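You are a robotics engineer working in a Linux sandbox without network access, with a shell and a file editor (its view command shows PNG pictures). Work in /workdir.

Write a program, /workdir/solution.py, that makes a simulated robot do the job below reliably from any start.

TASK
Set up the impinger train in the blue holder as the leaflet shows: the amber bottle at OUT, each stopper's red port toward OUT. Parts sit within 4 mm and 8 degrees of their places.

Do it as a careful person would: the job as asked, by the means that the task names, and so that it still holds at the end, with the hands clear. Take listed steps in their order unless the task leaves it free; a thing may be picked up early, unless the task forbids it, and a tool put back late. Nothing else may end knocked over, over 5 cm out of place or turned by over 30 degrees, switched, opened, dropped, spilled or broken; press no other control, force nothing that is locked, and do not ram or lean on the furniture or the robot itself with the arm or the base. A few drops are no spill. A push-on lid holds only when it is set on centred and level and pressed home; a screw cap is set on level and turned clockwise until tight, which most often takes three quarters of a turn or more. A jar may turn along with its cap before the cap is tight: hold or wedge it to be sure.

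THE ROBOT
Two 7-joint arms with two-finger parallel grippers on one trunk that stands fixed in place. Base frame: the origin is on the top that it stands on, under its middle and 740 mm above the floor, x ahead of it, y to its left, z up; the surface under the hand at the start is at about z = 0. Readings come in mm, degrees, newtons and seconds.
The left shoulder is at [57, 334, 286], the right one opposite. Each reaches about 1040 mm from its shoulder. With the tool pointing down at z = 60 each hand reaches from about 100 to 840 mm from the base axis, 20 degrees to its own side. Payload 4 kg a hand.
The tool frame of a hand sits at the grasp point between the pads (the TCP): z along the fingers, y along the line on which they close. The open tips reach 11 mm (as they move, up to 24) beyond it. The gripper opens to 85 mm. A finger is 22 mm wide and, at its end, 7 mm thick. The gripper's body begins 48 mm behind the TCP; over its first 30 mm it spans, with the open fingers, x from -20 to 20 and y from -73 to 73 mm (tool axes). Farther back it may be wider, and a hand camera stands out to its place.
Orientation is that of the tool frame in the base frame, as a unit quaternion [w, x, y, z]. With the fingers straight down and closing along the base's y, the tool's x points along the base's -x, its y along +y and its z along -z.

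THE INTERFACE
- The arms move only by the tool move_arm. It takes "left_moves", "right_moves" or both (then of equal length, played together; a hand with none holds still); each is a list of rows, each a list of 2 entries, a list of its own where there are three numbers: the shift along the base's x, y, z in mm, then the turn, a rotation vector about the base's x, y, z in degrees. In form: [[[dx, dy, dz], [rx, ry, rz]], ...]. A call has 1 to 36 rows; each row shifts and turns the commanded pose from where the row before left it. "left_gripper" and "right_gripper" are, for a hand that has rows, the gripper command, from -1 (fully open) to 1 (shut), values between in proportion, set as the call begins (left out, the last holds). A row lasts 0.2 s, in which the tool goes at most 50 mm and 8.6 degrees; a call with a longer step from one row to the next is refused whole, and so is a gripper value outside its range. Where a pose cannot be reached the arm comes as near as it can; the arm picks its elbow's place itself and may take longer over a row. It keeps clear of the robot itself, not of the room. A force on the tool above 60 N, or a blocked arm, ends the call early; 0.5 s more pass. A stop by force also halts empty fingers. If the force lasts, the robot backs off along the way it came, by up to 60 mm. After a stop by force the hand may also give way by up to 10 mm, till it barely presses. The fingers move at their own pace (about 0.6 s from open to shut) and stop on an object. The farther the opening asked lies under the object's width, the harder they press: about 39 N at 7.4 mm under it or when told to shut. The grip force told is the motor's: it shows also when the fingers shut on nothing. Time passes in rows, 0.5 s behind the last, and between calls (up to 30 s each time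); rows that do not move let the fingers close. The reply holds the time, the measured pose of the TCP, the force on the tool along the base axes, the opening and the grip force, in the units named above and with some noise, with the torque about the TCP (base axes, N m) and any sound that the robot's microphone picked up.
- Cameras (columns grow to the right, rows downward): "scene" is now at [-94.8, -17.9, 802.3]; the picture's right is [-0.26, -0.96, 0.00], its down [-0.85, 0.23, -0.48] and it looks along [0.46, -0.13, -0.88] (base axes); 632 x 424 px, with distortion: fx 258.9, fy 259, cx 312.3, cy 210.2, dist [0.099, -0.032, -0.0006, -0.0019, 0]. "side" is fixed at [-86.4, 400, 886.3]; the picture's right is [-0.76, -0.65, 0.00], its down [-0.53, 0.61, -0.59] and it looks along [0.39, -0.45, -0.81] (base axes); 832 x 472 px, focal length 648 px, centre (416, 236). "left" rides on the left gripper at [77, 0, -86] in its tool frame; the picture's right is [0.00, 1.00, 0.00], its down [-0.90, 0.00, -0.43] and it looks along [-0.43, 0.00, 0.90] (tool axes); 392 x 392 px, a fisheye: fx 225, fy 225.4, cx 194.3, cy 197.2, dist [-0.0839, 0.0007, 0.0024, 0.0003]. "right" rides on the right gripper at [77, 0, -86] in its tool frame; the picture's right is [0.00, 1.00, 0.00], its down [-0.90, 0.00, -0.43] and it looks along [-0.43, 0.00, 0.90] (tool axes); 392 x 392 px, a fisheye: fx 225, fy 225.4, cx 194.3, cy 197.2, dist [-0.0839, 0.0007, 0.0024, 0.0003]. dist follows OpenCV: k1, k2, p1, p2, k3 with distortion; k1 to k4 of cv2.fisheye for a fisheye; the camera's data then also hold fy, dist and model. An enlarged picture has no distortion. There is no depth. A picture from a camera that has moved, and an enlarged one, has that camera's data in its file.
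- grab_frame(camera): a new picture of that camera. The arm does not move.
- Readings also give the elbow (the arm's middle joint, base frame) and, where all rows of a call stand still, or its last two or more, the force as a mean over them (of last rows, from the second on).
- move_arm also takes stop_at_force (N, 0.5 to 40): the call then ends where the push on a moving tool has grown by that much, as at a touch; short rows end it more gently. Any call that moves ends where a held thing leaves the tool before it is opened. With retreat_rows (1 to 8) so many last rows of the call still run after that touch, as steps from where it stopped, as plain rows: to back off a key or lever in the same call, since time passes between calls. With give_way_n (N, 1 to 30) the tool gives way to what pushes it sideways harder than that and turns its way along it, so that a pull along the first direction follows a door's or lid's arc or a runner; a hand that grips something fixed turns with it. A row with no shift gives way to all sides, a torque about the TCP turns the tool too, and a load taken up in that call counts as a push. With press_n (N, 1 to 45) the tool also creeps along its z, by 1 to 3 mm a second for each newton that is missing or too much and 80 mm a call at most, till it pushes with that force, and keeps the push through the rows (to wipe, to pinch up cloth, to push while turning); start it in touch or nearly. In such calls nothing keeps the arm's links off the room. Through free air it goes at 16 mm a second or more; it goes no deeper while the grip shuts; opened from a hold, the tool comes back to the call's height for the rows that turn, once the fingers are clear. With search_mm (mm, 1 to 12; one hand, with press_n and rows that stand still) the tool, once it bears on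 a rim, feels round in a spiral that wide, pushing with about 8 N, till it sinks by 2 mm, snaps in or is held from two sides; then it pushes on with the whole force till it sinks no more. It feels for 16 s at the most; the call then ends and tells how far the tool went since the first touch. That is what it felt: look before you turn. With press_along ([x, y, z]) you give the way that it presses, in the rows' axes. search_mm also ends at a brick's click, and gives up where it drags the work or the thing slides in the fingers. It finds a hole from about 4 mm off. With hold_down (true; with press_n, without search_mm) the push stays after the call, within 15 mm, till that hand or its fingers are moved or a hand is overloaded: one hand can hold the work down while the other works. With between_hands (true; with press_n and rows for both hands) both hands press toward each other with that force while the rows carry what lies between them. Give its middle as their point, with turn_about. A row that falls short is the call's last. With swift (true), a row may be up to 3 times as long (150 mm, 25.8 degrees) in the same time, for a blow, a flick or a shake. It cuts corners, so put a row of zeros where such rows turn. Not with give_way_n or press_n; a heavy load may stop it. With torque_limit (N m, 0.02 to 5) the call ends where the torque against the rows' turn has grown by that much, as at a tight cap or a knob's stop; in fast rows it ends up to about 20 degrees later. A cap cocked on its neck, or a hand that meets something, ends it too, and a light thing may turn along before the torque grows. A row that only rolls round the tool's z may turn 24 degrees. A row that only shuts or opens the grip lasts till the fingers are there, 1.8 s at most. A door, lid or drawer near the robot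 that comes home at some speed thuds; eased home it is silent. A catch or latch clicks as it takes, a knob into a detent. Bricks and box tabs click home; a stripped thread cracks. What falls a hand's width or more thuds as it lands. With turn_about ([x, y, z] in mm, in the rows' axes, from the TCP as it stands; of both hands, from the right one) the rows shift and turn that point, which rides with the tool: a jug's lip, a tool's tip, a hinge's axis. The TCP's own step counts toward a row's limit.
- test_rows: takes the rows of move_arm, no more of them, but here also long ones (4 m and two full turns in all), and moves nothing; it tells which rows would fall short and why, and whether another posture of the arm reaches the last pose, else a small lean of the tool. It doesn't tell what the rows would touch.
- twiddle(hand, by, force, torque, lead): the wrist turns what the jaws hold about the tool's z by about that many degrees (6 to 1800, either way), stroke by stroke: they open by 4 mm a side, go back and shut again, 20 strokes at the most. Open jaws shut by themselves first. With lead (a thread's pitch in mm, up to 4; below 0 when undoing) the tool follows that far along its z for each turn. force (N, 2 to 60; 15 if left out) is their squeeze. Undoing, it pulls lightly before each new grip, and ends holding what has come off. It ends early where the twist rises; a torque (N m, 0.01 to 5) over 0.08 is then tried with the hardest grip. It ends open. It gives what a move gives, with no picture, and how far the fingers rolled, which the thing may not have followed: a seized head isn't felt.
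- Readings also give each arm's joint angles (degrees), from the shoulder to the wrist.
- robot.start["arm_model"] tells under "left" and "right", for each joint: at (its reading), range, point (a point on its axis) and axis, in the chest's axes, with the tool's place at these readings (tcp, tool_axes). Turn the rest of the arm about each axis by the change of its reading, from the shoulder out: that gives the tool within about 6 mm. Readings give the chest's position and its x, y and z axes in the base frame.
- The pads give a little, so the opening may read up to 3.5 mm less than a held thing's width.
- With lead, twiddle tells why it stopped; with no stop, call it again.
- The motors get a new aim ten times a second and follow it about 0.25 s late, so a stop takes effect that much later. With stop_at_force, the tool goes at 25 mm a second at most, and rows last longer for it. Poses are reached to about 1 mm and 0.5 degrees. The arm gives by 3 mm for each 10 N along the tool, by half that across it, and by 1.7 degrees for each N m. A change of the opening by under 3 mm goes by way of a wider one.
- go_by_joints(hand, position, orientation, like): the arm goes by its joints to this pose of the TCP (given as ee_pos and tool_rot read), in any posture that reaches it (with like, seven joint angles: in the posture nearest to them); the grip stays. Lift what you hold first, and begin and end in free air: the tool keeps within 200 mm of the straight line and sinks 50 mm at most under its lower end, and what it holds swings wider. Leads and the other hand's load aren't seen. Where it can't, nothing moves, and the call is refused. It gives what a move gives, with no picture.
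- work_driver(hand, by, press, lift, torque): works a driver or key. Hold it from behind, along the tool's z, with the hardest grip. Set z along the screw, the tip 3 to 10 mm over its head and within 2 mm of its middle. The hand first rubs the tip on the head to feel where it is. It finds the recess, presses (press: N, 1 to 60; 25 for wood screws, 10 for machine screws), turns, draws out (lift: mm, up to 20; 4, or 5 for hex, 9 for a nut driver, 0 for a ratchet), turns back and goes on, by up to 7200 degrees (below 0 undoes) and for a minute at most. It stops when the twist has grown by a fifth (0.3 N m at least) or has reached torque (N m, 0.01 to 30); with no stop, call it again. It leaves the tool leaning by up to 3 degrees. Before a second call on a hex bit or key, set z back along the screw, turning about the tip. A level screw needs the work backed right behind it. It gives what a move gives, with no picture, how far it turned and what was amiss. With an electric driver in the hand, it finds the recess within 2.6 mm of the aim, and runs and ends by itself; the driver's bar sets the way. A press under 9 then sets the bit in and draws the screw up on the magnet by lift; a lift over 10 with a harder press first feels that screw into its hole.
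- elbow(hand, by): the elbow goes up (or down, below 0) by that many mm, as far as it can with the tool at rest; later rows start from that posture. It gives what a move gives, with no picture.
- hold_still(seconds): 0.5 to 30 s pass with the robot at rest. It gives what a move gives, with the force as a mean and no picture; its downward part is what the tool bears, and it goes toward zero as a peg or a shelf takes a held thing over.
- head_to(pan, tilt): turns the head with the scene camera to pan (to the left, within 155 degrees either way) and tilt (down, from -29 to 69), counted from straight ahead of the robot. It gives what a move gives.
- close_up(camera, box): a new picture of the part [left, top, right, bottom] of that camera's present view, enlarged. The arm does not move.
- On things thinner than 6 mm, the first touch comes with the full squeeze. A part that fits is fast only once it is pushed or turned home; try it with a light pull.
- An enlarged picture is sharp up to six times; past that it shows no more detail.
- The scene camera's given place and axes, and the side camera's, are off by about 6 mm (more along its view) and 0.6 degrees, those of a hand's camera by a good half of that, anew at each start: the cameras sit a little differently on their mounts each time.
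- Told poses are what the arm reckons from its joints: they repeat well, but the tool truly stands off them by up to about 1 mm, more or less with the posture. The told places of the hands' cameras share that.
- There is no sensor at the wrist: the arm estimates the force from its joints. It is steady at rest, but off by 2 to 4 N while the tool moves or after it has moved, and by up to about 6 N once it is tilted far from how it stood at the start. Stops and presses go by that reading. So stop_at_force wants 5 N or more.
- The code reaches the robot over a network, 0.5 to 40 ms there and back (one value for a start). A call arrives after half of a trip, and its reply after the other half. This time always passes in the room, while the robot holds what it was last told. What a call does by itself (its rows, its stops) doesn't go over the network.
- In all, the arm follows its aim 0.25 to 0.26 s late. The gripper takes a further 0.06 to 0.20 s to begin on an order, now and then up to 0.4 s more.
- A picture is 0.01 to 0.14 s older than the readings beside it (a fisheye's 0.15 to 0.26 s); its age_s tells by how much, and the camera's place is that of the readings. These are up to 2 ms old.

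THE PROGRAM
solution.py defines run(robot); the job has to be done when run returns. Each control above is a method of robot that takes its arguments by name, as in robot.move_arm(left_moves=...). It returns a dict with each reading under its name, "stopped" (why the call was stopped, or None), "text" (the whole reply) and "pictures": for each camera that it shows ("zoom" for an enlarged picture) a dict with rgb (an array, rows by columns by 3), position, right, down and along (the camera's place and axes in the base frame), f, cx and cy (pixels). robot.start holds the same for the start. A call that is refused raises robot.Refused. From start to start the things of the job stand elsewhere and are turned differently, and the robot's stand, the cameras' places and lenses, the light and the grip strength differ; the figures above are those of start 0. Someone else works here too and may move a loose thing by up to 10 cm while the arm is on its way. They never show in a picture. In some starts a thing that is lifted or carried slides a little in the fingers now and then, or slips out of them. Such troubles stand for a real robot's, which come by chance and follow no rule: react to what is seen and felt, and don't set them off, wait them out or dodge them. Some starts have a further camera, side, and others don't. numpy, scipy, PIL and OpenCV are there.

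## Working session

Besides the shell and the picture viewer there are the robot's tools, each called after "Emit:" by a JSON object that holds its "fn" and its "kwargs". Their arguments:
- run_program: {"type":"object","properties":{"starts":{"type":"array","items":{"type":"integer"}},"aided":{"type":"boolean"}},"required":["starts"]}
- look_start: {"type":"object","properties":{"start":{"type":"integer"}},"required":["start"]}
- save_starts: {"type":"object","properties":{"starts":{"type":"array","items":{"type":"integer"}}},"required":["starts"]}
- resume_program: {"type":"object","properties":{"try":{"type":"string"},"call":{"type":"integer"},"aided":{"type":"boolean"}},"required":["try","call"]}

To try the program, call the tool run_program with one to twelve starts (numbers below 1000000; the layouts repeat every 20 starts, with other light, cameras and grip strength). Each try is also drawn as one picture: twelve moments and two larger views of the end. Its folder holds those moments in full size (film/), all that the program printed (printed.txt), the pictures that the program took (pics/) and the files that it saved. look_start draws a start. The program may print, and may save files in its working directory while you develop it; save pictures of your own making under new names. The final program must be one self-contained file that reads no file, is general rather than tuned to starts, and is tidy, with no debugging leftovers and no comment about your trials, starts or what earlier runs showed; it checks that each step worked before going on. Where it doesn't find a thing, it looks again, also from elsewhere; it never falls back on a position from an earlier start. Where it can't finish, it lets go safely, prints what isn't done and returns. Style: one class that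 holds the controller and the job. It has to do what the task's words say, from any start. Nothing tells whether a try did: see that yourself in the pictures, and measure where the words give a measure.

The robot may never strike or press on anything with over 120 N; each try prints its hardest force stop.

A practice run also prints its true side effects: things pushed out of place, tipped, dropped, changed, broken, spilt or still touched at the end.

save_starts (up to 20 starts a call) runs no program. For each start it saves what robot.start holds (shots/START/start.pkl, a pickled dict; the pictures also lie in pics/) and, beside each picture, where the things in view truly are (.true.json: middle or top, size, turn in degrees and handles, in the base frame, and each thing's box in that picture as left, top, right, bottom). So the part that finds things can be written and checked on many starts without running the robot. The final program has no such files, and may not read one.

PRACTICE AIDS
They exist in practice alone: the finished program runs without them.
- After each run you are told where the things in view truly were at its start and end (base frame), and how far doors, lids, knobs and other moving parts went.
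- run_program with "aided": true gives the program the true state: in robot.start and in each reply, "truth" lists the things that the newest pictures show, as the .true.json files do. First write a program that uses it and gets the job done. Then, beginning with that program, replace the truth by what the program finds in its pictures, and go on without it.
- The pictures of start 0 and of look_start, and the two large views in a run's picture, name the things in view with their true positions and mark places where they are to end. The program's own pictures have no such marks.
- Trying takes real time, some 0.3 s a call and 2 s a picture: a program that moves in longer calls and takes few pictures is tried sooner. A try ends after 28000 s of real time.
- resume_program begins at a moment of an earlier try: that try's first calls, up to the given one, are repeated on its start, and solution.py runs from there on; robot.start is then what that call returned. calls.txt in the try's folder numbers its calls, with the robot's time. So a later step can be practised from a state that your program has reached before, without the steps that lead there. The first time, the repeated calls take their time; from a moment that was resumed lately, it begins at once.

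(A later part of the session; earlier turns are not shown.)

```bash
cd /workdir && cat src/e_job.py; cat tools/build.sh tools/devwrap.py tools/dev.py tools/lg.sh
```

```text
# ---------------------------------------------------------------- the job

STILL = [[0, 0, 0], [0, 0, 0]]
OPENING, RELEASE = 14, 8


def without(things, *left_out):
    return [thing for thing in things if all(thing is not other for other in left_out)]


@lru_cache(256)
def placed_solids(name, pose_bytes):
    pose = np.frombuffer(pose_bytes).reshape(4, 4)
    solids = next(what for what in KINDS if what.name == name).form.solids
    return [solid(apply(pose, s.start), apply(pose, s.start + s.long * s.axes[2]), max(s.radii)) for s in solids]


class ImpingerJob:
    """Drives the robot through the leaflet's steps. A step that goes wrong raises RuntimeError and is tried again."""

    def __init__(self, robot):
        self.robot = robot
        self.now = robot.start
        self.lenses = {}
        self.mounts = {hand: CAMERA for hand in HANDS}
        self.slots = []
        self.holder = None
        self.fixtures = []
        self.loose = []
        self.surveys = 0
        self.hand = None
        self.held = None

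    # ------------------------------------------------------------ the controller

    def call(self, control, **arguments):
        reply = getattr(self.robot, control)(**arguments)
        if "left_ee_pos" in reply:
            self.now = reply
        return reply

    def reading(self, name):
        return self.now[f"{self.hand}_{name}"]

    def tool(self):
        pose = shift(*self.reading("ee_pos"))
        pose[:3, :3] = Rotation.from_quat(np.roll(self.reading("tool_rot"), -1)).as_matrix()
        return pose

    def play(self, rows, width=None, **options):
        """Runs rows on the working hand; returns why they were stopped, if they were."""
        if width is not None:
            options[f"{self.hand}_gripper"] = float(np.clip(1 - 2 * width / 85, -1, 1))
        stopped = None
        while rows and not stopped:
            stopped = self.call("move_arm", **{f"{self.hand}_moves": rows[:36]}, **options)["stopped"]
            rows = rows[36:]
        if self.held and self.reading("width") < self.held.width - 4:
            raise RuntimeError(f"the {self.held.kind.name} left the fingers")
        return stopped

    def straight(self, pose, pace=20, **options):
        return self.play(rows_along([self.tool(), pose], pace) + [STILL], **options)

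    def off_by(self, pose):
        """How far the tool is from a pose, a degree counting as 2 mm."""
        tool = self.tool()
        return max(length((pose - tool)[:3, 3]), 2 * length(turn_of(pose @ inverse(tool))))

    def settle(self, pose, tolerance=0.35):
        for _ in range(4):
            if self.off_by(pose) > tolerance and self.straight(pose, 8):
                raise RuntimeError("the hand touched something")

    def by_joints(self, pose):
        side = HANDS[self.hand]
        like = posture(self.hand, pose)[0] * [-side, 1, 1, 1, side, 1, -side]
        self.call("go_by_joints", hand=self.hand, position=pose[:3, 3].tolist(), like=like.tolist(),
                  orientation=np.roll(Rotation.from_matrix(pose[:3, :3]).as_quat(), 1).tolist())

    def aloft(self, pose):
        """A pose high above the table from which the arm gets to this one."""
        way = bearing(pose[:3, 3] - shoulder(self.hand))
        roll = np.clip(posture(self.hand, pose)[0][6], -150, 150)
        return shift(*shoulder(self.hand)[:2]) @ turn(way * Z) @ shift(420, 0, 400) @ turn(roll * Z) @ OUTWARD

    def travel(self, pose, width=None):
        """Goes up, round and down to a pose, clear of all that is known."""
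        for again in (False, True):
            if again or abs(self.reading("joint angles")[2]) > 75:
                self.straight(shift(z=max(0, 340 - self.tool()[2, 3])) @ self.tool(), 40)
                self.by_joints(self.aloft(pose))
            start = self.tool()
            arc = self.lifted(swing(self.hand, start, pose, -HANDS[self.hand] * self.reading("joint angles")[6]))
            rows = rows_along([start, arc[0]], 35) if arc[0][2, 3] > start[2, 3] + 1 else []
            rows += rows_along(arc, 42)
            rows += rows_along([arc[-1], pose], 24) if arc[-1][2, 3] > pose[2, 3] + 1 else []
            stopped = self.play(rows + [STILL], width)
            if stopped:
                raise RuntimeError(f"the arm was stopped: {stopped}")
            if self.off_by(pose) < 6:
                return
        raise RuntimeError("the arm fell short")

    def lifted(self, arc):
        """The arc, raised until the hand and what it holds pass over everything."""
        balls = tool_balls(round(self.reading("width")))
        if self.held:
            balls = np.vstack([balls, part_balls(self.held.kind, self.held.pose)])
        near = length((arc[0] - arc[-1])[:2, 3]) < 110 and length(turn_of(arc[0] @ inverse(arc[-1]))) < 35
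        gaps = self.obstacles(fixed=False)
        wanted = min(20, gaps(arc[[0, -1]], balls).min() - 1) if near else 20
        hanging = -(arc[:, 2, :3] @ balls[:, :3].T - balls[:, 3]).min()
        ends = arc[[0, -1], 2, 3]
        for height in np.arange(ends.min() if near else 135 + hanging, 480, 15):
            arc[:, 2, 3] = np.linspace(*np.maximum(ends, height), len(arc))
            if gaps(arc, balls).min() >= wanted:
                break
        return arc

    def parking(self):
        side = HANDS[self.hand]
        return shift(300, 620 * side, 420) @ turn(-40 * side * Z) @ OUTWARD

    def use(self, hand):
        """Makes this the working hand; the other one waits out of the way."""
        if self.hand not in (None, hand):
            self.travel(self.parking())
        self.hand = hand

    # ------------------------------------------------------------ cameras

    def look(self, point, radius, camera=None):
        """An enlarged picture of what lies within a radius of a point."""
        camera = camera or self.hand
        lens = self.lenses[camera]
        pose = self.tool() @ self.mounts[camera] if camera in HANDS else camera_pose(lens)
        rim = apply(inverse(pose), point) + radius * np.array([X, Y, -X, -Y])
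        angles = np.arctan2(length(rim[:, :2]), rim[:, 2])
        spans = angles * (1 + lens["dist"][0] * angles ** 2) if camera in HANDS else np.tan(np.minimum(angles, 1.3))
        pixels = lens["f"] * spans[:, None] * unit(rim[:, :2]) + [lens["cx"], lens["cy"]]
        size = np.array(lens["rgb"].shape[1::-1])
        half = np.clip(np.ptp(pixels, axis=0).max() / 2, 20, size.min() / 2)
        middle = np.clip(pixels.mean(0), half, size - half)
        shot = self.call("close_up", camera=camera, box=[*(middle - half).tolist(), *(middle + half).tolist()])
        shot = next(iter(shot["pictures"].values()))
        pose = camera_pose(shot) @ (inverse(CAMERA) @ self.mounts[camera] if camera in HANDS else np.eye(4))
        return picture(shot["rgb"], pose, shot["f"], (shot["cx"], shot["cy"]))

    def frame(self, camera):
        self.lenses[camera] = self.call("grab_frame", camera=camera)["pictures"][camera]

    def calibrate(self):
        """Finds how the hand's camera sits on its mount from the finger pads that it sees."""
        self.frame(self.hand)
        for twist in (0, 60, -60):
            if twist:
                self.travel(self.parking() @ turn(twist * Z))
            views = []
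            for width, points, radius in ((85, [(0, -45, -8), (0, 45, -8)], 28), (40, [(0, 0, 5)], 42)):
                self.play([STILL] * 4, width)
                for point in points:
                    pic = self.look(apply(self.tool(), point), radius)
                    views.append((picture(pic.rgb, CAMERA, pic.focal, pic.centre), pad_edges(self.reading("width"))))
            shifts = shifts_within((7, 7, 14), (0.5, 0.5, 1.5)) @ CAMERA[:3, :3].T
            pose = best_shift(views, np.eye(4), shifts, 2.0, blur=2.5)[1]
            pose = align(views, pose, CAMERA, (3, 3, 4, 0.3, 0.3, 0.3), (6, 4, 3, 2, 2), 1.0)
            if min(agreement(pic, form, pose) for pic, form in views) > 0.4:
                self.mounts[self.hand] = inverse(pose) @ CAMERA
                return
        raise RuntimeError(f"the {self.hand} camera does not show its fingers")

    def screen(self, *shown):
        """Tells which points the hand or a part, other than those shown, hides from an eye."""
        tool, width = self.tool(), self.reading("width")
        others = [(part.kind, part.pose) for part in without([slot.part for slot in self.slots], None, *shown)]
        others += [(part.kind, tool @ part.pose) for part in without([self.held], None, *shown)]

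        def hides(points, eye):
            covered = behind_fingers(tool, width, points, eye)
            for what, pose in others:
                if len(points) and length((points - pose[:3, 3])[:, :2]).min() < 110:
                    covered |= hidden(what.form.opaque, apply(inverse(pose), points), apply(inverse(pose), eye))
            return covered
        return hides

    def viewpoint(self, hand, point, tips, like=None):
        """The cheapest pose, with its cost, from which the hand sees a point from above, its tips at this height."""
        outward = bearing(point - shoulder(hand))
        like = outward if like is None else bearing(like[:3, 0] - like[:3, 2] * like[2, 0] / like[2, 2])
        poses, costs = [], []
        for way, back, rise, lean in grid(range(-180, 180, 20), (20, 60, 100, 140), (0, 45, 100), (0, 18)).reshape(-1, 4):
            pose = turn(lean * apply(turn(outward * Z), Y)) @ turn((like + way) * Z) @ OUTWARD
            poses.append(placed(pose, (point - back * pose[:3, 0]) * [1, 1, 0] + (tips + 22 + rise) * Z))
            costs.append(abs(way) / 5 + abs(back - 20) / 5 + rise / 3 + lean)
        poses = np.array(poses)
        slack = posture(hand, poses)[1]
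        costs = np.array(costs) + np.where(slack > 0, 2 * np.maximum(0, 10 - slack), np.inf)
        gaps, screens = self.obstacles(), self.solids(True)
        balls = tool_balls(round(self.now[f"{hand}_width"]))
        if self.held:
            balls = np.vstack([balls, part_balls(self.held.kind, self.held.pose)])
        best = np.inf, None
        for i in np.argsort(costs):
            if costs[i] >= best[0]:
                break
            eye = apply(poses[i], CAMERA[:3, 3])
            if angle_between(point - eye, poses[i, :3, :3] @ CAMERA[:3, 2]) < 42 and gaps(poses[i:i + 1], balls)[0] > 8:
                around = point + 12 * np.array([X, Y, -X, -Y])
                cost = costs[i] + 15 * hidden([s for s in screens if length((s.start - point)[:2]) > 35], around, eye).sum()
                best = min(best, (cost, poses[i]), key=lambda option: option[0])
        return best

    def look_down(self, point, radius, tips, width=85, like=None):
        """Takes the hand that is best placed over a point, and a picture from there; like is a hand with its next pose."""
        options = []
        for hand in HANDS:
            liked = like and like[0] == hand
            cost, pose = self.viewpoint(hand, point, tips, like[1] if liked else None)
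            options.append((cost + length((point - shoulder(hand))[:2]) / 10 + 12 * (hand != self.hand) - 60 * bool(liked), hand, pose))
        _, hand, pose = min(options, key=lambda option: option[0])
        if pose is None:
            return None
        self.use(hand)
        self.travel(pose, width)
        return self.look(point, radius)

    # ------------------------------------------------------------ what stands where

    def solids(self, fixed, skip=()):
        """The parts, and with fixed the robot's own columns, as solids in the base frame."""
        parts = without(self.loose + [slot.part for slot in self.slots], None, *skip)
        return ROBOT * fixed + [s for part in parts for s in placed_solids(part.kind.name, part.pose.tobytes())]

    def obstacles(self, skip=(), fixed=True):
        """A function that gives, for each tool pose, how far its balls stay from everything."""
        solids = self.solids(fixed, skip)
        starts, axes = np.array([[s.start, s.axes[2]] for s in solids]).reshape(-1, 2, 3).transpose(1, 0, 2)
        halves, radii = np.array([[s.long / 2, max(s.radii)] for s in solids]).reshape(-1, 2).T
        middles = starts + halves[:, None] * axes
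        boxes = [(inverse(thing.pose @ thing.kind.middle), thing.kind.half) for thing in self.fixtures]

        def outside(beyond):
            return length(np.maximum(beyond, 0)) + np.minimum(beyond.max(-1), 0)

        def gaps(poses, balls):
            points = np.einsum("pij,bj->pbi", poses[:, :3, :3], balls[:, :3]) + poses[:, None, :3, 3]
            gap = points[..., 2] + 8
            for into, half in boxes:
                gap = np.minimum(gap, outside(abs(apply(into, points)) - half))
            points = points.reshape(-1, 3)
            close = ((middles > points.min(0) - 60 - (halves + radii)[:, None])
                     & (middles < points.max(0) + 60 + (halves + radii)[:, None])).all(1)
            if close.any():
                along = points @ axes[close].T - (middles * axes)[close].sum(1)
                apart = (points ** 2).sum(1)[:, None] - 2 * points @ middles[close].T + (middles[close] ** 2).sum(1)
                side = np.sqrt(np.maximum(apart - along ** 2, 0)) - radii[close]
                away = outside(np.stack([side, abs(along) - halves[close]], -1))
                gap = np.minimum(gap, away.min(1).reshape(gap.shape))
            return (gap - balls[:, 3]).min(1)
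        return gaps

    def prepare(self):
        """Takes both hands out of the way and calibrates their cameras."""
        for self.hand in HANDS:
            self.straight(shift(z=400 - self.tool()[2, 3]) @ self.tool(), 40)
        for self.hand in sorted(HANDS, key=lambda hand: -self.now[f"{hand}_ee_pos"][1] * HANDS[hand]):
            self.by_joints(self.parking())
        for self.hand in HANDS:
            self.calibrate()
        self.hand = None

    def head_on(self, point, radius):
        self.call("head_to", pan=float(bearing(point + 90 * X)), tilt=60)
        self.frame("scene")
        return self.look(point, radius, "scene")

    def find_station(self):
        """Finds the holder, its OUT end and the fixed things around it."""
        for x, y in ((300, -200), (300, 150), (300, -500), (300, 450), (550, -300), (550, 300)):
            holder = holder_in(self.head_on(np.array([x, y, HOLDER_TOP]), 300))
            if holder is not None:
                break
        else:
            raise RuntimeError("the blue holder is not in sight")
        pic = self.head_on(holder[:3, 3], 190)
        holder = next(pose for pose in (holder_in(pic), holder) if pose is not None)
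        self.holder = SimpleNamespace(kind=HOLDER, pose=holder)
        self.fixtures = [self.holder]
        for what, guess, radius, reach in ((LEAFLET, shift(0, 200), 380, 140), (PLATE, shift(200), 230, 100)):
            pic_of = self.look(apply(holder @ guess @ what.middle, (0, 0, what.half[2])), radius, "scene")
            pose = spot(pic_of, what.form, holder @ guess, reach, range(-14, 15, 2), 4)
< truncated lines 295-469 >
...m)], pose, frame, (1.8, 1.2, 0), freedom, self.screen(self.held))
        self.held.pose = inverse(tool) @ pose
        return score

    def hover(self, slot, gap):
        """The tool's pose that holds the part this far over the mouth of its sockets."""
        return shift(z=slot.depth + gap) @ self.target(slot) @ self.held.spin @ inverse(self.held.pose)

    def aim(self, slot, pics, reach):
        """Takes one more picture and measures both the sockets and the held part."""
        tool = self.tool()
        mouth = apply(self.target(slot), slot.depth * Z)
        foot, grip = (tool @ self.held.pose)[:3, 3], tool[:3, 3]
        pics.append(self.look_at([mouth, foot, grip], 62 if slot.kind.width > 30 else 44))
        for below, socket in slot.sockets:
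            part = below.part
            form = part.kind.form if part is self.holder else seen_as(part.kind, part.pose)
            freedom = [3, 3, 0, 0, 0, 0.3 if part is self.holder else 3 * (part.kind is STOPPER)]
            pose, score = locate([(pics[-1], form)], part.pose, placed(np.eye(4), apply(part.pose, socket)), (reach, reach, 0),
                                 freedom, self.screen(part))
            if score > 0.3:
                part.pose = pose
            elif len(pics) == 1:
                raise RuntimeError(f"the socket for the {slot.kind.name} does not show")
        self.check_grip(pics[-1])

    def look_at(self, points, margin):
        """A picture of the hand's camera that takes in all these points."""
        eye = apply(self.tool() @ self.mounts[self.hand], 0 * X)
        rays = unit(np.array(points) - eye)
        a, b = np.unravel_index((rays @ rays.T).argmin(), (len(rays),) * 2)
        distance = length(points[0] - eye)
        return self.look(eye + distance * unit(rays[a] + rays[b]), distance * length(rays[a] - rays[b]) / 2 + margin * 0.7)

    def insert(self, slot):
        """Puts the held part into its sockets and pushes it home."""
        hover = self.hover(slot, 5)
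        aside = unit(hover[:3, 0] * [1, 1, 0]) * (30 + slot.kind.width)
        gaps = self.obstacles()
        balls = np.vstack([tool_balls(round(self.held.width)), part_balls(slot.kind, self.held.pose)])
        stands = [shift(*(rise * Z - share * aside)) @ hover for share in (1, 0.6, 0) for rise in range(10, 90, 10)]
        stand = next((pose for pose in stands if posture(self.hand, pose)[1] > 0 and gaps(
            np.linspace(pose, placed(pose, [*hover[:2, 3], pose[2, 3]]), 6), balls).min() > 4), stands[-1])
        self.travel(stand)
        pics = []
        self.aim(slot, pics, 5)
        hover = self.hover(slot, 5)
        above = placed(hover, [*hover[:2, 3], self.tool()[2, 3]])
        self.play(rows_along([self.tool(), above], 20) + rows_along([above, hover], 12) + [STILL])
        for attempt in range(3):
            self.aim(slot, pics, 1.8)
            self.settle(self.hover(slot, 5), 0.25)
            seat = self.hover(slot, -slot.depth)
            slow = [1.5] * 6
            far = max(slot.depth - 4 - 3, 0)
            steps = slow + [far / np.ceil(far / 5)] * int(np.ceil(far / 5)) + [1.5] * 4
            self.play([[[0, 0, -step], [0, 0, 0]] for step in steps], stop_at_force=12)
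            left = self.tool()[2, 3] - seat[2, 3]
            if left > 2.5:
                self.play([STILL] * 3, press_n=15, search_mm=3, press_along=[0, 0, -1])
                left = self.tool()[2, 3] - seat[2, 3]
            if left < 2.5:
                return
            self.straight(placed(self.tool(), [*self.tool()[:2, 3], seat[2, 3] + slot.depth + 5]), 8)
        raise RuntimeError(f"the {slot.kind.name} does not go in")

    def release(self):
        """Opens the fingers and backs off; returns the part as it was left."""
        part = SimpleNamespace(kind=self.held.kind, pose=self.tool() @ self.held.pose, score=0.6, misses=0)
        width, self.held = self.held.width, None
        self.play([STILL] * 3, width + RELEASE)
        self.straight(self.tool() @ shift(z=-40), 10)
        return part

    def set_down(self):
        """Stands the held part on a free spot of the table beside the holder."""
        gaps = self.obstacles()
        spots = np.array([self.holder.pose @ shift(x, y) @ turn(way * Z) for x in range(-280, 161, 40)
                          for y in (-110, -75, 75, 110) for way in range(0, 360, 45)])
        spots = spots[gaps(spots, np.array([[0, 0, 45, 40]])) > 0]
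        tools = spots @ inverse(self.held.pose)
        costs = self.strain(self.hand, tools, round(self.held.width) + RELEASE, gaps, 40)
        costs += self.strain(self.hand, spots @ shift(z=40) @ OUTWARD, 40, gaps, 100)
        if not np.isfinite(costs).any():
            raise RuntimeError(f"there is no room to set the {self.held.kind.name} down")
        tool = tools[costs.argmin()]
        self.travel(shift(z=25) @ tool)
        self.play([[[0, 0, -step], [0, 0, 0]] for step in [5] * 3 + [1.2] * 12], stop_at_force=6)
        self.loose.append(self.release())

    def verify(self, slot):
        """Whether a slot's part shows where it belongs."""
        part, target = slot.part, self.target(slot)
        score = self.sight(part, (1.8, 1.8, 0), [1.5, 1.5, 1.5, 1, 1, 0 if part.kind.period == 15 else 3])
        twist = abs(wrap((bearing(part.pose[:3, 0]) - bearing(target[:3, 0])) * 360 / part.kind.period)) * part.kind.period / 360
        return (score > 0.4 and length((part.pose - target)[:3, 3]) < 3.2 and angle_between(part.pose[:3, 2], Z) < 5
                and (twist < 6 or part.kind.period < 90))

    def fill(self, slot):
        """One try at a slot."""
        if not self.held:
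            part = slot.part or self.seek(slot)
            way = self.plan(part, slot)
            if not way.hand:
                part.misses += 1
                raise RuntimeError(f"the fingers cannot get at the {slot.kind.name}")
            self.take(part, way, 110 if slot.kind is TUBE else slot.depth)
        if self.held.spin is None:
            return self.set_down()
        self.insert(slot)
        slot.part = self.release()
        slot.done = self.verify(slot)
        if slot.done:
            slot.part.pose = placed(turn(bearing(slot.part.pose[:3, 0]) * Z), [*slot.part.pose[:2, 3], self.target(slot)[2, 3]])

    def recover(self):
        """Gets the hand clear after a mishap, and looks for a part that it has lost."""
        lost = self.held and self.reading("width") < self.held.width - 4
        place = self.tool()[:3, 3] * [1, 1, 0] + 15 * Z
        if lost:
            self.held = None
        if not self.held:
            self.play([STILL] * 3, min(85, self.reading("width") + 14))
        self.straight(shift(z=np.clip(260 - self.tool()[2, 3], 0, 130)) @ self.tool(), 15)
        if lost:
            pic = self.look_down(place, 170, 290, 85)
            if pic:
                self.note(pic, True, True)

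    def work(self):
        self.prepare()
        self.find_station()
        self.survey()
        for slot in self.slots:
            while not slot.done and slot.tries < 5 and all(below.done for below, _ in slot.sockets):
                slot.tries += 1
                try:
                    self.fill(slot)
                except (RuntimeError, self.robot.Refused) as trouble:
                    print(f"{slot.kind.name}: {trouble}")
                    self.recover()
            if self.held:
                self.set_down()
        self.use(None)

    def run(self):
        try:
            self.work()
        except (RuntimeError, self.robot.Refused) as trouble:
            print(f"stopped: {trouble}")
        undone = [slot.kind.name for slot in self.slots if not slot.done] if self.slots else ["everything"]
        print("not done: " + ", ".join(undone) if undone else "the train is set up")


def run(robot):
    ImpingerJob(robot).run()
#!/bin/bash
cd /workdir
cat src/*.py > solution.py
if [ "$1" != final ]; then cat tools/devwrap.py >> solution.py; fi
if [ -n "$2" ]; then cat "$2" >> solution.py; fi
python3 -c "import solution" && wc -l solution.py


# ================= development logging (not part of the final file)
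import pickle as _pk, time as _tm, traceback as _tb
np.set_printoptions(suppress=True, linewidth=200, precision=1)
_LOG = open('log.txt', 'w'); _FITS = []; _CALLS = []; _J = [None]
def _say(*a):
    print(*a, file=_LOG, flush=True)
_locate0 = locate
def _name(form):
    return next((k.name for k in KINDS if k.form is form), 'head' if form is TUBE_HEAD else 'holder' if form is HOLDER.form else '?')
def _truth(name, pose):
    key = {'clear bottle': 'clear', 'amber bottle': 'amber', 'head': 'dip', 'dip tube': 'dip', 'glass bend': 'bend', 'inlet filter': 'filter', 'hose barb': 'barb'}.get(name, name)
    c = apply(pose, [0, 0, {'clear': 50, 'amber': 50, 'dip': 58, 'filter': 23, 'barb': 23}.get(key, 20)])
    T = [t for t in _J[0].truth if key in t['name']]
    if not T: return f'c {c}'
    t = min(T, key=lambda t: length(c - t['centre']))
    return f"c {c} err {c - t['centre']} yaw {bearing(pose[:3, 0]):.1f}/{t.get('yaw')} tilt {angle_between(pose[:3, 2], Z):.1f}/{t.get('tilt')}"
def locate(views, pose, frame, reach, freedom, screen):
    p, s = _locate0(views, pose, frame, reach, freedom, screen)
    n = _name(views[0][1]); d = inverse(frame) @ p @ inverse(pose) @ frame
    _say(f'   fit #{getattr(views[-1][0], "n", 0)} {n} s {s:.2f} d {d[:3, 3]} r {turn_of(d)}', _truth(n, p))
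    j = _J[0]
    _FITS.append(dict(n=[getattr(v[0], 'n', 0) for v in views], name=n, guess=pose, pose=p, score=s, frame=frame, reach=reach, freedom=freedom, tool=j.tool(), width=j.reading('width'),
                      cams=[(v[0].pose, v[0].focal, v[0].centre) for v in views], held=j.held and (j.held.kind.name, j.held.pose),
                      parts=[(s.kind.name, s.part.pose) for s in j.slots if s.part], step=j.step))
    return p, s
_Base = ImpingerJob
class ImpingerJob(_Base):
    def __init__(self, robot):
        super().__init__(robot); _J[0] = self; self.truth = robot.start.get('truth', []); self.n = 0; self.t0 = _tm.time(); self.step = ''
    def call(self, control, **k):
        self.n += 1
        try: r = super().call(control, **k)
        except self.robot.Refused as e:
            _say(self.n, control, 'REFUSED', e); raise
        self.truth = r.get('truth', self.truth)
        _CALLS.append((self.n, control, k, {a: b for a, b in r.items() if a != 'pictures'}))
        if control in ('move_arm', 'go_by_joints'):
            rows = k.get(f'{self.hand}_moves', []); d = np.sum([x[0] for x in rows], 0) if rows else ''
            extra = [l for l in r['text'].split('\n') if not l.startswith(('t:', 'left_', 'right_', 'chest', 'head pan', 'left joints', 'right joints'))]
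            _say(self.n, f't{r["t"]:.0f}', self.hand[0], control[:4], len(rows), d, {a: (round(b, 2) if isinstance(b, float) else b) for a, b in k.items() if 'moves' not in a and control == 'move_arm'} or '',
                 '->', np.array(self.reading('ee_pos')), 'F', np.array(self.reading('ft_force')), 'w', self.reading('width'), self.reading('grip_force'), r['stopped'] or '', ' | '.join(extra)[:300])
        return r
    def look(self, *a, **k):
        p = super().look(*a, **k); p.n = self.n; return p
    def note(self, pic, *a, **k):
        f = super().note(pic, *a, **k)
        _say(f'   note #{pic.n}', ' '.join(f"{p.kind.name.split()[0][:5]}{'' if p.pose[2,2] > .9 else '_L'}({p.pose[0,3]:.0f},{p.pose[1,3]:.0f}):{p.score*100:.0f}" for p in f))
        _FITS.append(dict(n=[pic.n], name='note', cams=[(pic.pose, pic.focal, pic.centre)], finds=[(p.kind.name, p.pose, p.score) for p in f], step=self.step))
        return f
    def take(self, part, way, *a):
        _say(f'  take {part.kind.name} {part.pose[:3,3]} {way.hand} cost {way.cost:.0f} lean {angle_between((part.pose@way.grasp)[:3,2],-Z):.0f}/{angle_between(way.grasp[:3,2],-Z):.0f} w {way.width} direct {way.spin is not None}')
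        return super().take(part, way, *a)
    def fill(self, slot):
        self.step = f'{[s is slot for s in self.slots].index(True)} {slot.kind.name} try {slot.tries}'
        _say(f'== {self.step} real {_tm.time() - self.t0:.0f} cpu {_tm.process_time():.0f}')
        try: return super().fill(slot)
        except Exception as e:
            _say('  !!', repr(e)); raise
        finally:
            _say('  done' if slot.done else '  NOT DONE'); self.dump()
    def survey(self, *a):
        super().survey(*a)
        _say('MAP', ' '.join(f"{p.kind.name.split()[0][:5]}{'' if p.pose[2,2] > .9 else '_L'}({p.pose[0,3]:.0f},{p.pose[1,3]:.0f}):{p.score*100:.0f}" for p in self.loose))
        _say('FIX', [(t.pose[:3, 3].round(1).tolist(), round(float(bearing(t.pose[:3, 0])), 1)) for t in self.fixtures])
    def dump(self):
        _pk.dump(dict(fits=_FITS, calls=_CALLS, mounts=self.mounts), open('dev.pkl', 'wb'))
    def run(self):
        try: super().run()
        except Exception:
            _say(_tb.format_exc()); print(_tb.format_exc()[-900:])
        _say('END real', round(_tm.time() - self.t0), 'cpu', round(_tm.process_time())); self.dump()
import sys,glob,pickle,json,time
sys.path.insert(0,'/workdir/tools')
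import numpy as np
np.set_printoptions(suppress=True,linewidth=200,precision=2)
from mont import mont
exec(''.join(open(f).read() for f in sorted(glob.glob('/workdir/src/*.py'))))
def frompic(p,c=np.eye(4)):
    M=np.stack([p['right'],p['down'],p['along']],1); u,_,vt=np.linalg.svd(M); T=np.eye(4); T[:3,:3]=u@vt; T[:3,3]=p['position']
    return picture(p['rgb'],T@c,p['f'],(p['cx'],p['cy']))
def loadpic(path,c=np.eye(4)):
    from PIL import Image
    p=json.load(open(path[:-4]+'.json')); p['rgb']=np.array(Image.open(path).convert('RGB')); return frompic(p,c)
def drawfit(pic,items,scale=1.5,step=1.0,screen=None,gamma=1,text=''):
    im=cv2.resize((255*(pic.rgb/255)**gamma).astype(np.uint8),None,fx=scale,fy=scale,interpolation=cv2.INTER_CUBIC)
    for form,pose in items:
        for u in outline(pic,form,pose,step,screen)[1]:
            cv2.circle(im,tuple(np.round(((u+.5)*scale-.5)*16).astype(int)),12,(0,255,255),-1,cv2.LINE_AA,4)
    if text: cv2.putText(im,text,(3,14),0,.45,(255,0,255),1,cv2.LINE_AA)
    return im
def truth0(s):
    seen={}
    for f in glob.glob(f'/workdir/shots/{s%20}/pics/*.true.json'):
        d=json.load(open(f)); d=d['things'] if isinstance(d,dict) and 'things' in d else d
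        for t in d: seen[(t['name'],tuple(t['centre']))]=t
    return list(seen.values())
#!/bin/bash
# usage: lg.sh run from to   (compact log between step numbers)
awk -v a="$2" -v b="$3" '/^== /{on=($2>=a && $2<=b)} on' /workdir/runs/$1/log.txt | sed -E 's/stopped in row ([0-9]+) \([a-z]+ hand\): the force on the tool changed.*/STOP \1/; s/\[ +/[/g; s/ +/ /g; s/ \]/]/g; s/.(left|right)_gripper.: /g/; s/.stop_at_force.: /saf/; s/, .press_along.: \[0, 0, -1\]//; s/ move / /; s/-0\. /0 /g; s/-0\.\]/0]/g; s/\. / /g; s/\.\]/]/g'
```

```bash
cd /workdir && sed -n 290,475p src/e_job.py
```

```text
        self.holder = SimpleNamespace(kind=HOLDER, pose=holder)
        self.fixtures = [self.holder]
        for what, guess, radius, reach in ((LEAFLET, shift(0, 200), 380, 140), (PLATE, shift(200), 230, 100)):
            pic_of = self.look(apply(holder @ guess @ what.middle, (0, 0, what.half[2])), radius, "scene")
            pose = spot(pic_of, what.form, holder @ guess, reach, range(-14, 15, 2), 4)
            if pose is not None or what is LEAFLET:
                self.fixtures.append(SimpleNamespace(kind=what, pose=holder @ guess if pose is None else pose))
        close = self.look_down(apply(holder, HOLDER_TOP * Z), 150, 260)
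        exact = close and holder_in(close)
        if exact is None:
            raise RuntimeError("the hand's camera does not show the holder")
        exact = exact if exact[:3, 0] @ holder[:3, 0] > 0 else exact @ turn(180 * Z)
        for thing in self.fixtures:
            thing.pose = shift(*(exact - holder)[:3, 3]) @ thing.pose
        self.holder.pose = exact if shows_arrow(pic, holder) else exact @ turn(180 * Z)
        self.slots = train(self.holder)

    def note(self, pic, close, fallen=False):
        """Enters the loose parts in a picture into the map; a close one overrules what was seen before."""
        gaps, fingers = self.obstacles(self.loose), self.screen()

        def in_sight(point, eye):
            ray = point + np.arange(2, min(eye[2] - point[2], 260), 6)[:, None] * (eye - point) / (eye - point)[2]
            return (length((point - self.holder.pose[:3, 3])[:2]) < 900 and not fingers(point[None], eye)[0]
                    and gaps(np.eye(4)[None], np.pad(ray, ((0, 0), (0, 1))))[0] > 0)

        finds = detect(pic, in_sight, fingers, fallen)
        for part in finds:
            rivals = [old for old in self.loose if overlap(part, old)]
            part.misses = max([old.misses for old in rivals if old.kind is part.kind], default=0)
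            if all(part.score + 0.25 * close > old.score for old in rivals):
                self.loose = without(self.loose, *rivals) + [part]
        for old in without(self.loose, *finds) * close:
            if in_full(pic, old.kind, old.pose) and in_sight(apply(old.pose, old.kind.mark), pic.eye):
                pose = resting_fit(pic, old.kind, old.pose, 1.5, fingers)
                old.score = min(old.score, agreement(pic, seen_as(old.kind, pose), pose, 1.5, fingers))
        self.loose = [part for part in self.loose if part.score > 0.3]
        return [part for part in self.loose if any(part is find for find in finds)]

    def survey(self, wanted=None):
        """Looks over the table around the holder, from other places each time, until the wanted kind shows."""
        again = self.surveys > 0
        aside = (0, 110, 55, 165)[self.surveys % 4]
        self.surveys += 1
        lanes = np.arange(-440 - 220 * again, 441 + 220 * again, 220) + aside + self.holder.pose[1, 3]
        reaches = np.arange(115 - aside / 2, 620 + 100 * again, 215)
        cells = [np.array([x, y, 20]) for i, y in enumerate(lanes) for x in reaches[::(-1) ** i]]
        leaflets = [inverse(thing.pose) for thing in self.fixtures if thing.kind is LEAFLET]
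        for cell in cells[::1 if self.hand == "right" else -1]:
            if any(abs(x) < 120 and y > 100 for x, y, _ in (apply(into, cell) for into in leaflets)):
                continue
            pic = self.look_down(cell, 165, 290, 85)
            finds = self.note(pic, again, again) if pic else []
            if any(part.kind is wanted and part.score > 0.45 for part in finds):
                return
        tubes = np.array([part.pose[:3, 3] for part in self.loose if part.kind is TUBE and part.pose[2, 2] > 0.9])
        tubes = tubes[length(tubes - np.median(tubes, 0)) < 90] if len(tubes) else tubes
        if len(tubes) > 1 and not any(thing.kind is RACK for thing in self.fixtures):
            along = np.linalg.svd(tubes - tubes.mean(0))[2][0]
            self.fixtures.append(SimpleNamespace(kind=RACK, pose=shift(*tubes.mean(0)[:2]) @ turn(bearing(along) * Z)))

    def seek(self, slot):
        """A loose part for a slot, seen afresh from above."""
        surveys = 0
        while True:
            parts = [part for part in self.loose if part.kind is slot.kind]
            if not parts:
                if surveys == 2:
                    raise RuntimeError(f"no {slot.kind.name} is in sight")
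                surveys += 1
                self.survey(slot.kind)
                continue
            options = [(part, self.plan(part, slot)) for part in sorted(parts, key=lambda part: -part.score)[:4]]
            part, way = min(options, key=lambda option: min(option[1].cost, 500) + 300 * option[0].misses
                            + 1500 * max(0, 0.55 - option[0].score))
            point = apply(part.pose, part.kind.mark)
            pic = self.look_down(point, 125, 215 + 0.4 * point[2], 60, way.hand and (way.hand, part.pose @ way.grasp))
            finds = [find for find in self.note(pic, True, slot.tries > 1) if find.kind is slot.kind] if pic else []
            if finds:
                return min(finds, key=lambda find: length(apply(find.pose, find.kind.mark) - point) - 300 * find.score)
            self.loose = without(self.loose, part)

    # ------------------------------------------------------------ planning

    def target(self, slot):
        """Where a slot's part belongs, going by the parts that it sits in."""
        mouths = np.array([apply(below.part.pose, socket) for below, socket in slot.sockets])
        way = bearing(mouths[1] - mouths[0] if len(mouths) > 1 else self.holder.pose[:3, 0])
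        return shift(*mouths.mean(0) - slot.depth * Z) @ turn(way * Z)

    def strain(self, hand, tools, width, gaps, rise):
        """How awkward and how tight it is to get to each of these tool poses, and up from there."""
        slack = np.minimum(posture(hand, tools)[1], posture(hand, shift(z=rise + 30) @ tools)[1])
        costs = np.where(slack > 0, 4 * np.maximum(0, 12 - slack), np.inf)
        fit = np.flatnonzero(slack > 0)
        if len(fit):
            balls = tool_balls(width)
            steps = [shift(z=5) @ tools[fit], shift(z=25) @ tools[fit], tools[fit] @ shift(z=-25), tools[fit] @ shift(z=-50)]
            room = np.min([gaps(step, balls) for step in steps], 0)
            costs[fit] += np.where(np.minimum(room, gaps(tools[fit], balls)) > 0.3, 2 * np.maximum(0, 8 - room) ** 2, np.inf)
        return costs

    def plan(self, part, slot):
        """The best hand and grasp to take a part to its slot, or to a free spot if none leads there."""
        gaps = self.obstacles([part])
        ways = grasps(part.kind, part.pose)
        rng = np.random.default_rng(slot.tries)
        options = []
        for hand in HANDS:
            tools = np.array([part.pose @ way.grasp for way in ways])
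            near = length((part.pose[:3, 3] - shoulder(hand))[:2]) + length((self.holder.pose[:3, 3] - shoulder(hand))[:2])
            options += [(way.cost + near / 25 + 10 * (hand != self.hand) + 25 * part.misses * rng.random(), hand, way)
                        for way, slack in zip(ways, posture(hand, tools)[1]) if slack > 0]
        turns = np.array([turn(angle * Z) for angle in range(0, 360, part.kind.period)])
        best = SimpleNamespace(cost=np.inf, hand=None)
        for cost, hand, way in sorted(options, key=lambda option: option[0]):
            if cost >= best.cost:
                break
            cost += self.strain(hand, (part.pose @ way.grasp)[None], way.width + OPENING, gaps, slot.depth)[0]
            if cost < best.cost:
                tools = self.target(slot) @ turns @ way.grasp
                costs = self.strain(hand, tools, way.width + RELEASE, gaps, slot.depth) + self.view_cost(hand, tools)
                cost += min(costs.min(), 400 + 3 * angle_between(way.grasp[:3, 2], -Z))
                if cost < best.cost:
                    best = SimpleNamespace(cost=cost, hand=hand, grasp=way.grasp, width=way.width,
                                           spin=turns[costs.argmin()] if costs.min() < 400 else None)
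        return best

    def view_cost(self, hand, tools):
        """Favours a wrist in mid range and a camera on the OUT side, where the train is not built yet."""
        return abs(posture(hand, tools)[0][:, 6]) / 15 + 8 * (1 - tools[:, :3, 0] @ self.holder.pose[:3, 0])

    # ------------------------------------------------------------ taking and putting

    def sight(self, part, reach, freedom):
        """Measures a part that is not in the hand from where the hand is; returns how well it shows."""
        form = seen_as(part.kind, part.pose)
        corners = apply(part.pose, np.vstack([end for s in form.solids for end in s.ends]))
        middle = (corners.min(0) + corners.max(0)) / 2
        pic = self.look(middle, length(corners - middle).max() + 16)
        part.pose, score = locate([(pic, form)], part.pose, placed(np.eye(4), apply(part.pose, part.kind.mark)),
                                  reach, freedom, self.screen(part))
        return score

    def take(self, part, way, rise):
        """Grips a part and lifts it."""
        what, standing = part.kind, part.pose[2, 2] > 0.9
        self.use(way.hand)
        self.travel(part.pose @ way.grasp @ shift(z=-40), way.width + OPENING)
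        part.misses += 1
        freedom = [3, 3, 0, 0, 0, 0 if standing and what.period == 15 else 6]
        if self.sight(part, (7, 7, 0), freedom) < 0.42:
            part.score = min(part.score, 0.5) - 0.1
            raise RuntimeError(f"the {what.name} is not where it was")
        self.settle(part.pose @ way.grasp @ shift(z=-40), 1)
        if self.straight(part.pose @ way.grasp, 5, stop_at_force=9):
            raise RuntimeError(f"the fingers met something on their way to the {what.name}")
        if self.sight(part, (2.4, 2.4, 0), np.multiply(freedom, 0.5)) < 0.3:
            raise RuntimeError(f"the {what.name} is not between the fingers")
        self.settle(part.pose @ way.grasp)
        self.play([STILL] * 4, max(0, way.width - 9))
        if abs(self.reading("width") - way.width) > 3.5:
            raise RuntimeError(f"the fingers did not get the {what.name}")
        pose = inverse(self.tool()) @ part.pose
        centre = apply(pose, (0, 0, (inverse(pose))[2, 3]))
        self.held = SimpleNamespace(kind=what, pose=shift(y=-centre[1]) @ pose, width=self.reading("width"), spin=way.spin)
        self.loose = without(self.loose, part)
        for slot in self.slots:
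            slot.part = None if slot.part is part else slot.part
        self.straight(shift(z=rise + 25) @ self.tool(), 12)

    def check_grip(self, pic):
        """Measures how the held part sits in the fingers; returns how well it shows."""
        what, tool = self.held.kind, self.tool()
        pose = tool @ self.held.pose
        frame = placed(pose, tool[:3, 3])
        frame[:3, :3] = np.stack([np.cross(tool[:3, 1], pose[:3, 2]), tool[:3, 1], pose[:3, 2]], 1)
        frame[:3, :2] = np.stack([unit(frame[:3, 0]), np.cross(pose[:3, 2], unit(frame[:3, 0]))], 1)
        freedom = [1, 0.7, 1.5, 2 if what is BEND else 0.5, 1.5, 0 if what.period == 15 else 1.5]
        pose, score = locate([(pic, what.form)], pose, frame, (1.8, 1.2, 0), freedom, self.screen(self.held))
        self.held.pose = inverse(tool) @ pose
        return score

    def hover(self, slot, gap):
        """The tool's pose that holds the part this far over the mouth of its sockets."""
        return shift(z=slot.depth + gap) @ self.target(slot) @ self.held.spin @ inverse(self.held.pose)
```

```bash
cd /workdir && cat tools/fv.py tools/slides.py tools/t12.py; ls runs shots tools start0 start0/pics
```

```text
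exec(open('tools/dev.py').read())
from PIL import Image
FORMS={k.name:k.form for k in KINDS}; FORMS['head']=TUBE_HEAD; FORMS['holder']=HOLDER.form; KN={k.name:k for k in KINDS}
_D={}
def dev(run):
    if run not in _D: _D[run]=pickle.load(open(f'/workdir/runs/{run}/dev.pkl','rb'))
    return _D[run]
_Z={}
def rgbof(run,n):
    if run not in _Z: _Z[run]=dict(zip([c[0] for c in dev(run)['calls'] if c[1]=='close_up'],sorted(glob.glob(f'/workdir/runs/{run}/pics/*_zoom.png'),key=lambda f:int(f.split('/')[-1].split('_')[0]))))
    return np.array(Image.open(_Z[run][n]).convert('RGB'))
def fits(run,n): return [f for f in dev(run)['fits'] if f['n'][-1]==n]
def picof(run,n):
    f=fits(run,n)[0]; p=picture(rgbof(run,n),*f['cams'][-1]); return p
OFF=1
def screen_of(f,extra=()):
    def hides(points,eye):
        c=behind_fingers(f['tool'],f['width'],points,eye)
        for name,pose in extra: c|=hidden(KN[name].form.opaque,apply(inverse(pose),points),apply(inverse(pose),eye))
        return c
    return hides
def show(run,n,scale=1.25,draw=True):
    pic=picof(run,n); F=fits(run,n)
    if F[0]['name']=='note': return drawfit(pic,[(FORMS[a],p) for a,p,s in F[0]['finds']]*draw,scale,2.5,text=f'{n}')
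    return drawfit(pic,[(FORMS[f['name']],f['pose']) for f in F]*draw,scale,1.5,screen_of(F[0]),.8,f'{n} '+' '.join(f"{f['score']:.2f}" for f in F))
if __name__=='__main__':
    ims=[]; draw=True
    for a in sys.argv[1:]:
        if a=='raw': draw=False
        elif '_' in a: run=a
        else: ims.append(show(run,int(a),draw=draw))
    mont('tmp/a.png',ims,4)
exec(open('tools/dev.py').read())
def toolof(r,h):
    p=shift(*r[h+'_ee_pos']); p[:3,:3]=Rotation.from_quat(np.roll(r[h+'_tool_rot'],-1)).as_matrix(); return p
for run in sys.argv[1:]:
    D=pickle.load(open(f'runs/{run}/dev.pkl','rb')); cur=None; ncar=0; out=[]
    for n,c,k,r in D['calls']:
        if c!='move_arm' or 'truth' not in r: continue
        h='left' if 'left_moves' in k else 'right'; T=toolof(r,h)
        if r[h+'_grip_force']<8 or r[h+'_width']<3:
            if cur and cur['free'] and h+'_gripper' not in k: out.append(f"{cur['name']} LOST call {n} at {T[:3,3]} {r['stopped']}")
            cur=None; continue
        near=[t for t in r['truth'] if length(np.array(t['centre'])-T[:3,3])<85 and abs(apply(inverse(T),t['centre'])[1])<9 and (not cur or t['name']==cur['name'])]
        if not near: continue
        t=min(near,key=lambda t:length(np.array(t['centre'])-T[:3,3]-(0 if not cur else T[:3,:3]@cur['p']))); p=apply(inverse(T),t['centre'])
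        if cur is None: cur=dict(name=t['name'],p=p,tilt=t['tilt'],free=True,T=T); ncar+=1; continue
        if 'stop_at_force' in k or 'press_n' in k: cur['free']=False
        dt=angle_between(T[:3,2],cur['T'][:3,2])
        if cur['free'] and (length(p-cur['p'])>1.9 or abs(t['tilt']-cur['tilt'])>2+dt): out.append(f"{t['name']} call {n} rows {len(k[h+'_moves'])} slide {p-cur['p']} tilt {cur['tilt']}->{t['tilt']} grip {r[h+'_grip_force']}")
        cur.update(p=p,tilt=t['tilt'],T=T)
    print(run,ncar,'carries'); [print('   ',o) for o in out]
exec(open('tools/dev.py').read())
NM={'clear':CLEAR,'amber':AMBER,'stopper':STOPPER,'dip':TUBE,'bend':BEND,'filter':FILTER,'barb':BARB}
def mock(s):
    st=pickle.load(open(f'shots/{s}/start.pkl','rb')); j=ImpingerJob(SimpleNamespace(start=st)); tr=truth0(s)
    tub=[t['centre'] for t in tr if t['name']=='dip tube']
    H=np.r_[np.mean(tub,0)[:2]-[30,370],0]
    j.holder=SimpleNamespace(kind=HOLDER,pose=shift(*H)@turn(-90*Z)); j.slots=train(j.holder)
    j.fixtures=[j.holder,SimpleNamespace(kind=LEAFLET,pose=j.holder.pose@shift(0,200)),SimpleNamespace(kind=PLATE,pose=j.holder.pose@shift(230,30)),SimpleNamespace(kind=RACK,pose=shift(*H+[30,370,0]))]
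    for t in tr:
        k=next((v for n,v in NM.items() if n in t['name']),None)
        if k:
            pose=shift(*t['centre'][:2],6*(k is TUBE))@turn(t['yaw']*Z)
            if t['tilt']>45: pose=shift(*t['centre'][:2])@turn(t['yaw']*Z)@k.rests[1][0]@shift(z=-20)
            j.loose.append(SimpleNamespace(kind=k,pose=pose,score=.8,misses=0))
    j.hand='right'
    return j
if __name__=='__main__':
  for s in map(int,sys.argv[1:]):
    j=mock(s); out=[]; t0=time.time()
    for slot in j.slots:
        P=[p for p in j.loose if p.kind is slot.kind]
        if not P: 
            out.append('?'); slot.part=SimpleNamespace(kind=slot.kind,pose=j.target(slot)); continue
        part,w=min([(p,j.plan(p,slot)) for p in P],key=lambda a:a[1].cost)
        if w.hand:
            j.hand=w.hand; T=j.target(slot)@(w.spin if w.spin is not None else np.eye(4))@w.grasp
            out.append(f"{slot.kind.name.split()[-1][:3]}:{w.hand[0]}{w.cost:.0f}/{angle_between((part.pose@w.grasp)[:3,2],-Z):.0f}@{bearing(T[:3,0]):.0f}{'' if w.spin is not None else ' SETDOWN'}")
        else: out.append(slot.kind.name+' NONE')
        j.loose=without(j.loose,part); slot.part=SimpleNamespace(kind=slot.kind,pose=j.target(slot))
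    print(s,f'{time.time()-t0:.0f}s',' '.join(out))
runs:
002_start0
003_start0
004_start0
005_start0
005_start20
006_start0
006_start1
006_start2
006_start3
006_start4
006_start5
006_start6
006_start7
006_start8
006_start9
007_start0
007_start6

shots:
0
1
10
11
12
13
14
15
16
17
18
19
2
3
4
5
6
7
8
9

start0:
pics

start0/pics:
000_left.json
000_left.png
000_right.json
000_right.png
000_scene.json
000_scene.png
000_side.json
000_side.png

tools:
build.sh
cam.py
dev.py
devwrap.py
exp_base.py
fit0.py
fit1.py
fv.py
lay.py
lg.sh
meas.py
mont.py
padfit.py
rect.py
shapefit.py
slides.py
t1.py
t10.py
t11.py
t12.py
t13.py
t14.py
t2.py
t3.py
t4.py
t5.py
t6.py
t7.py
t8.py
t9.py
v1.py
```

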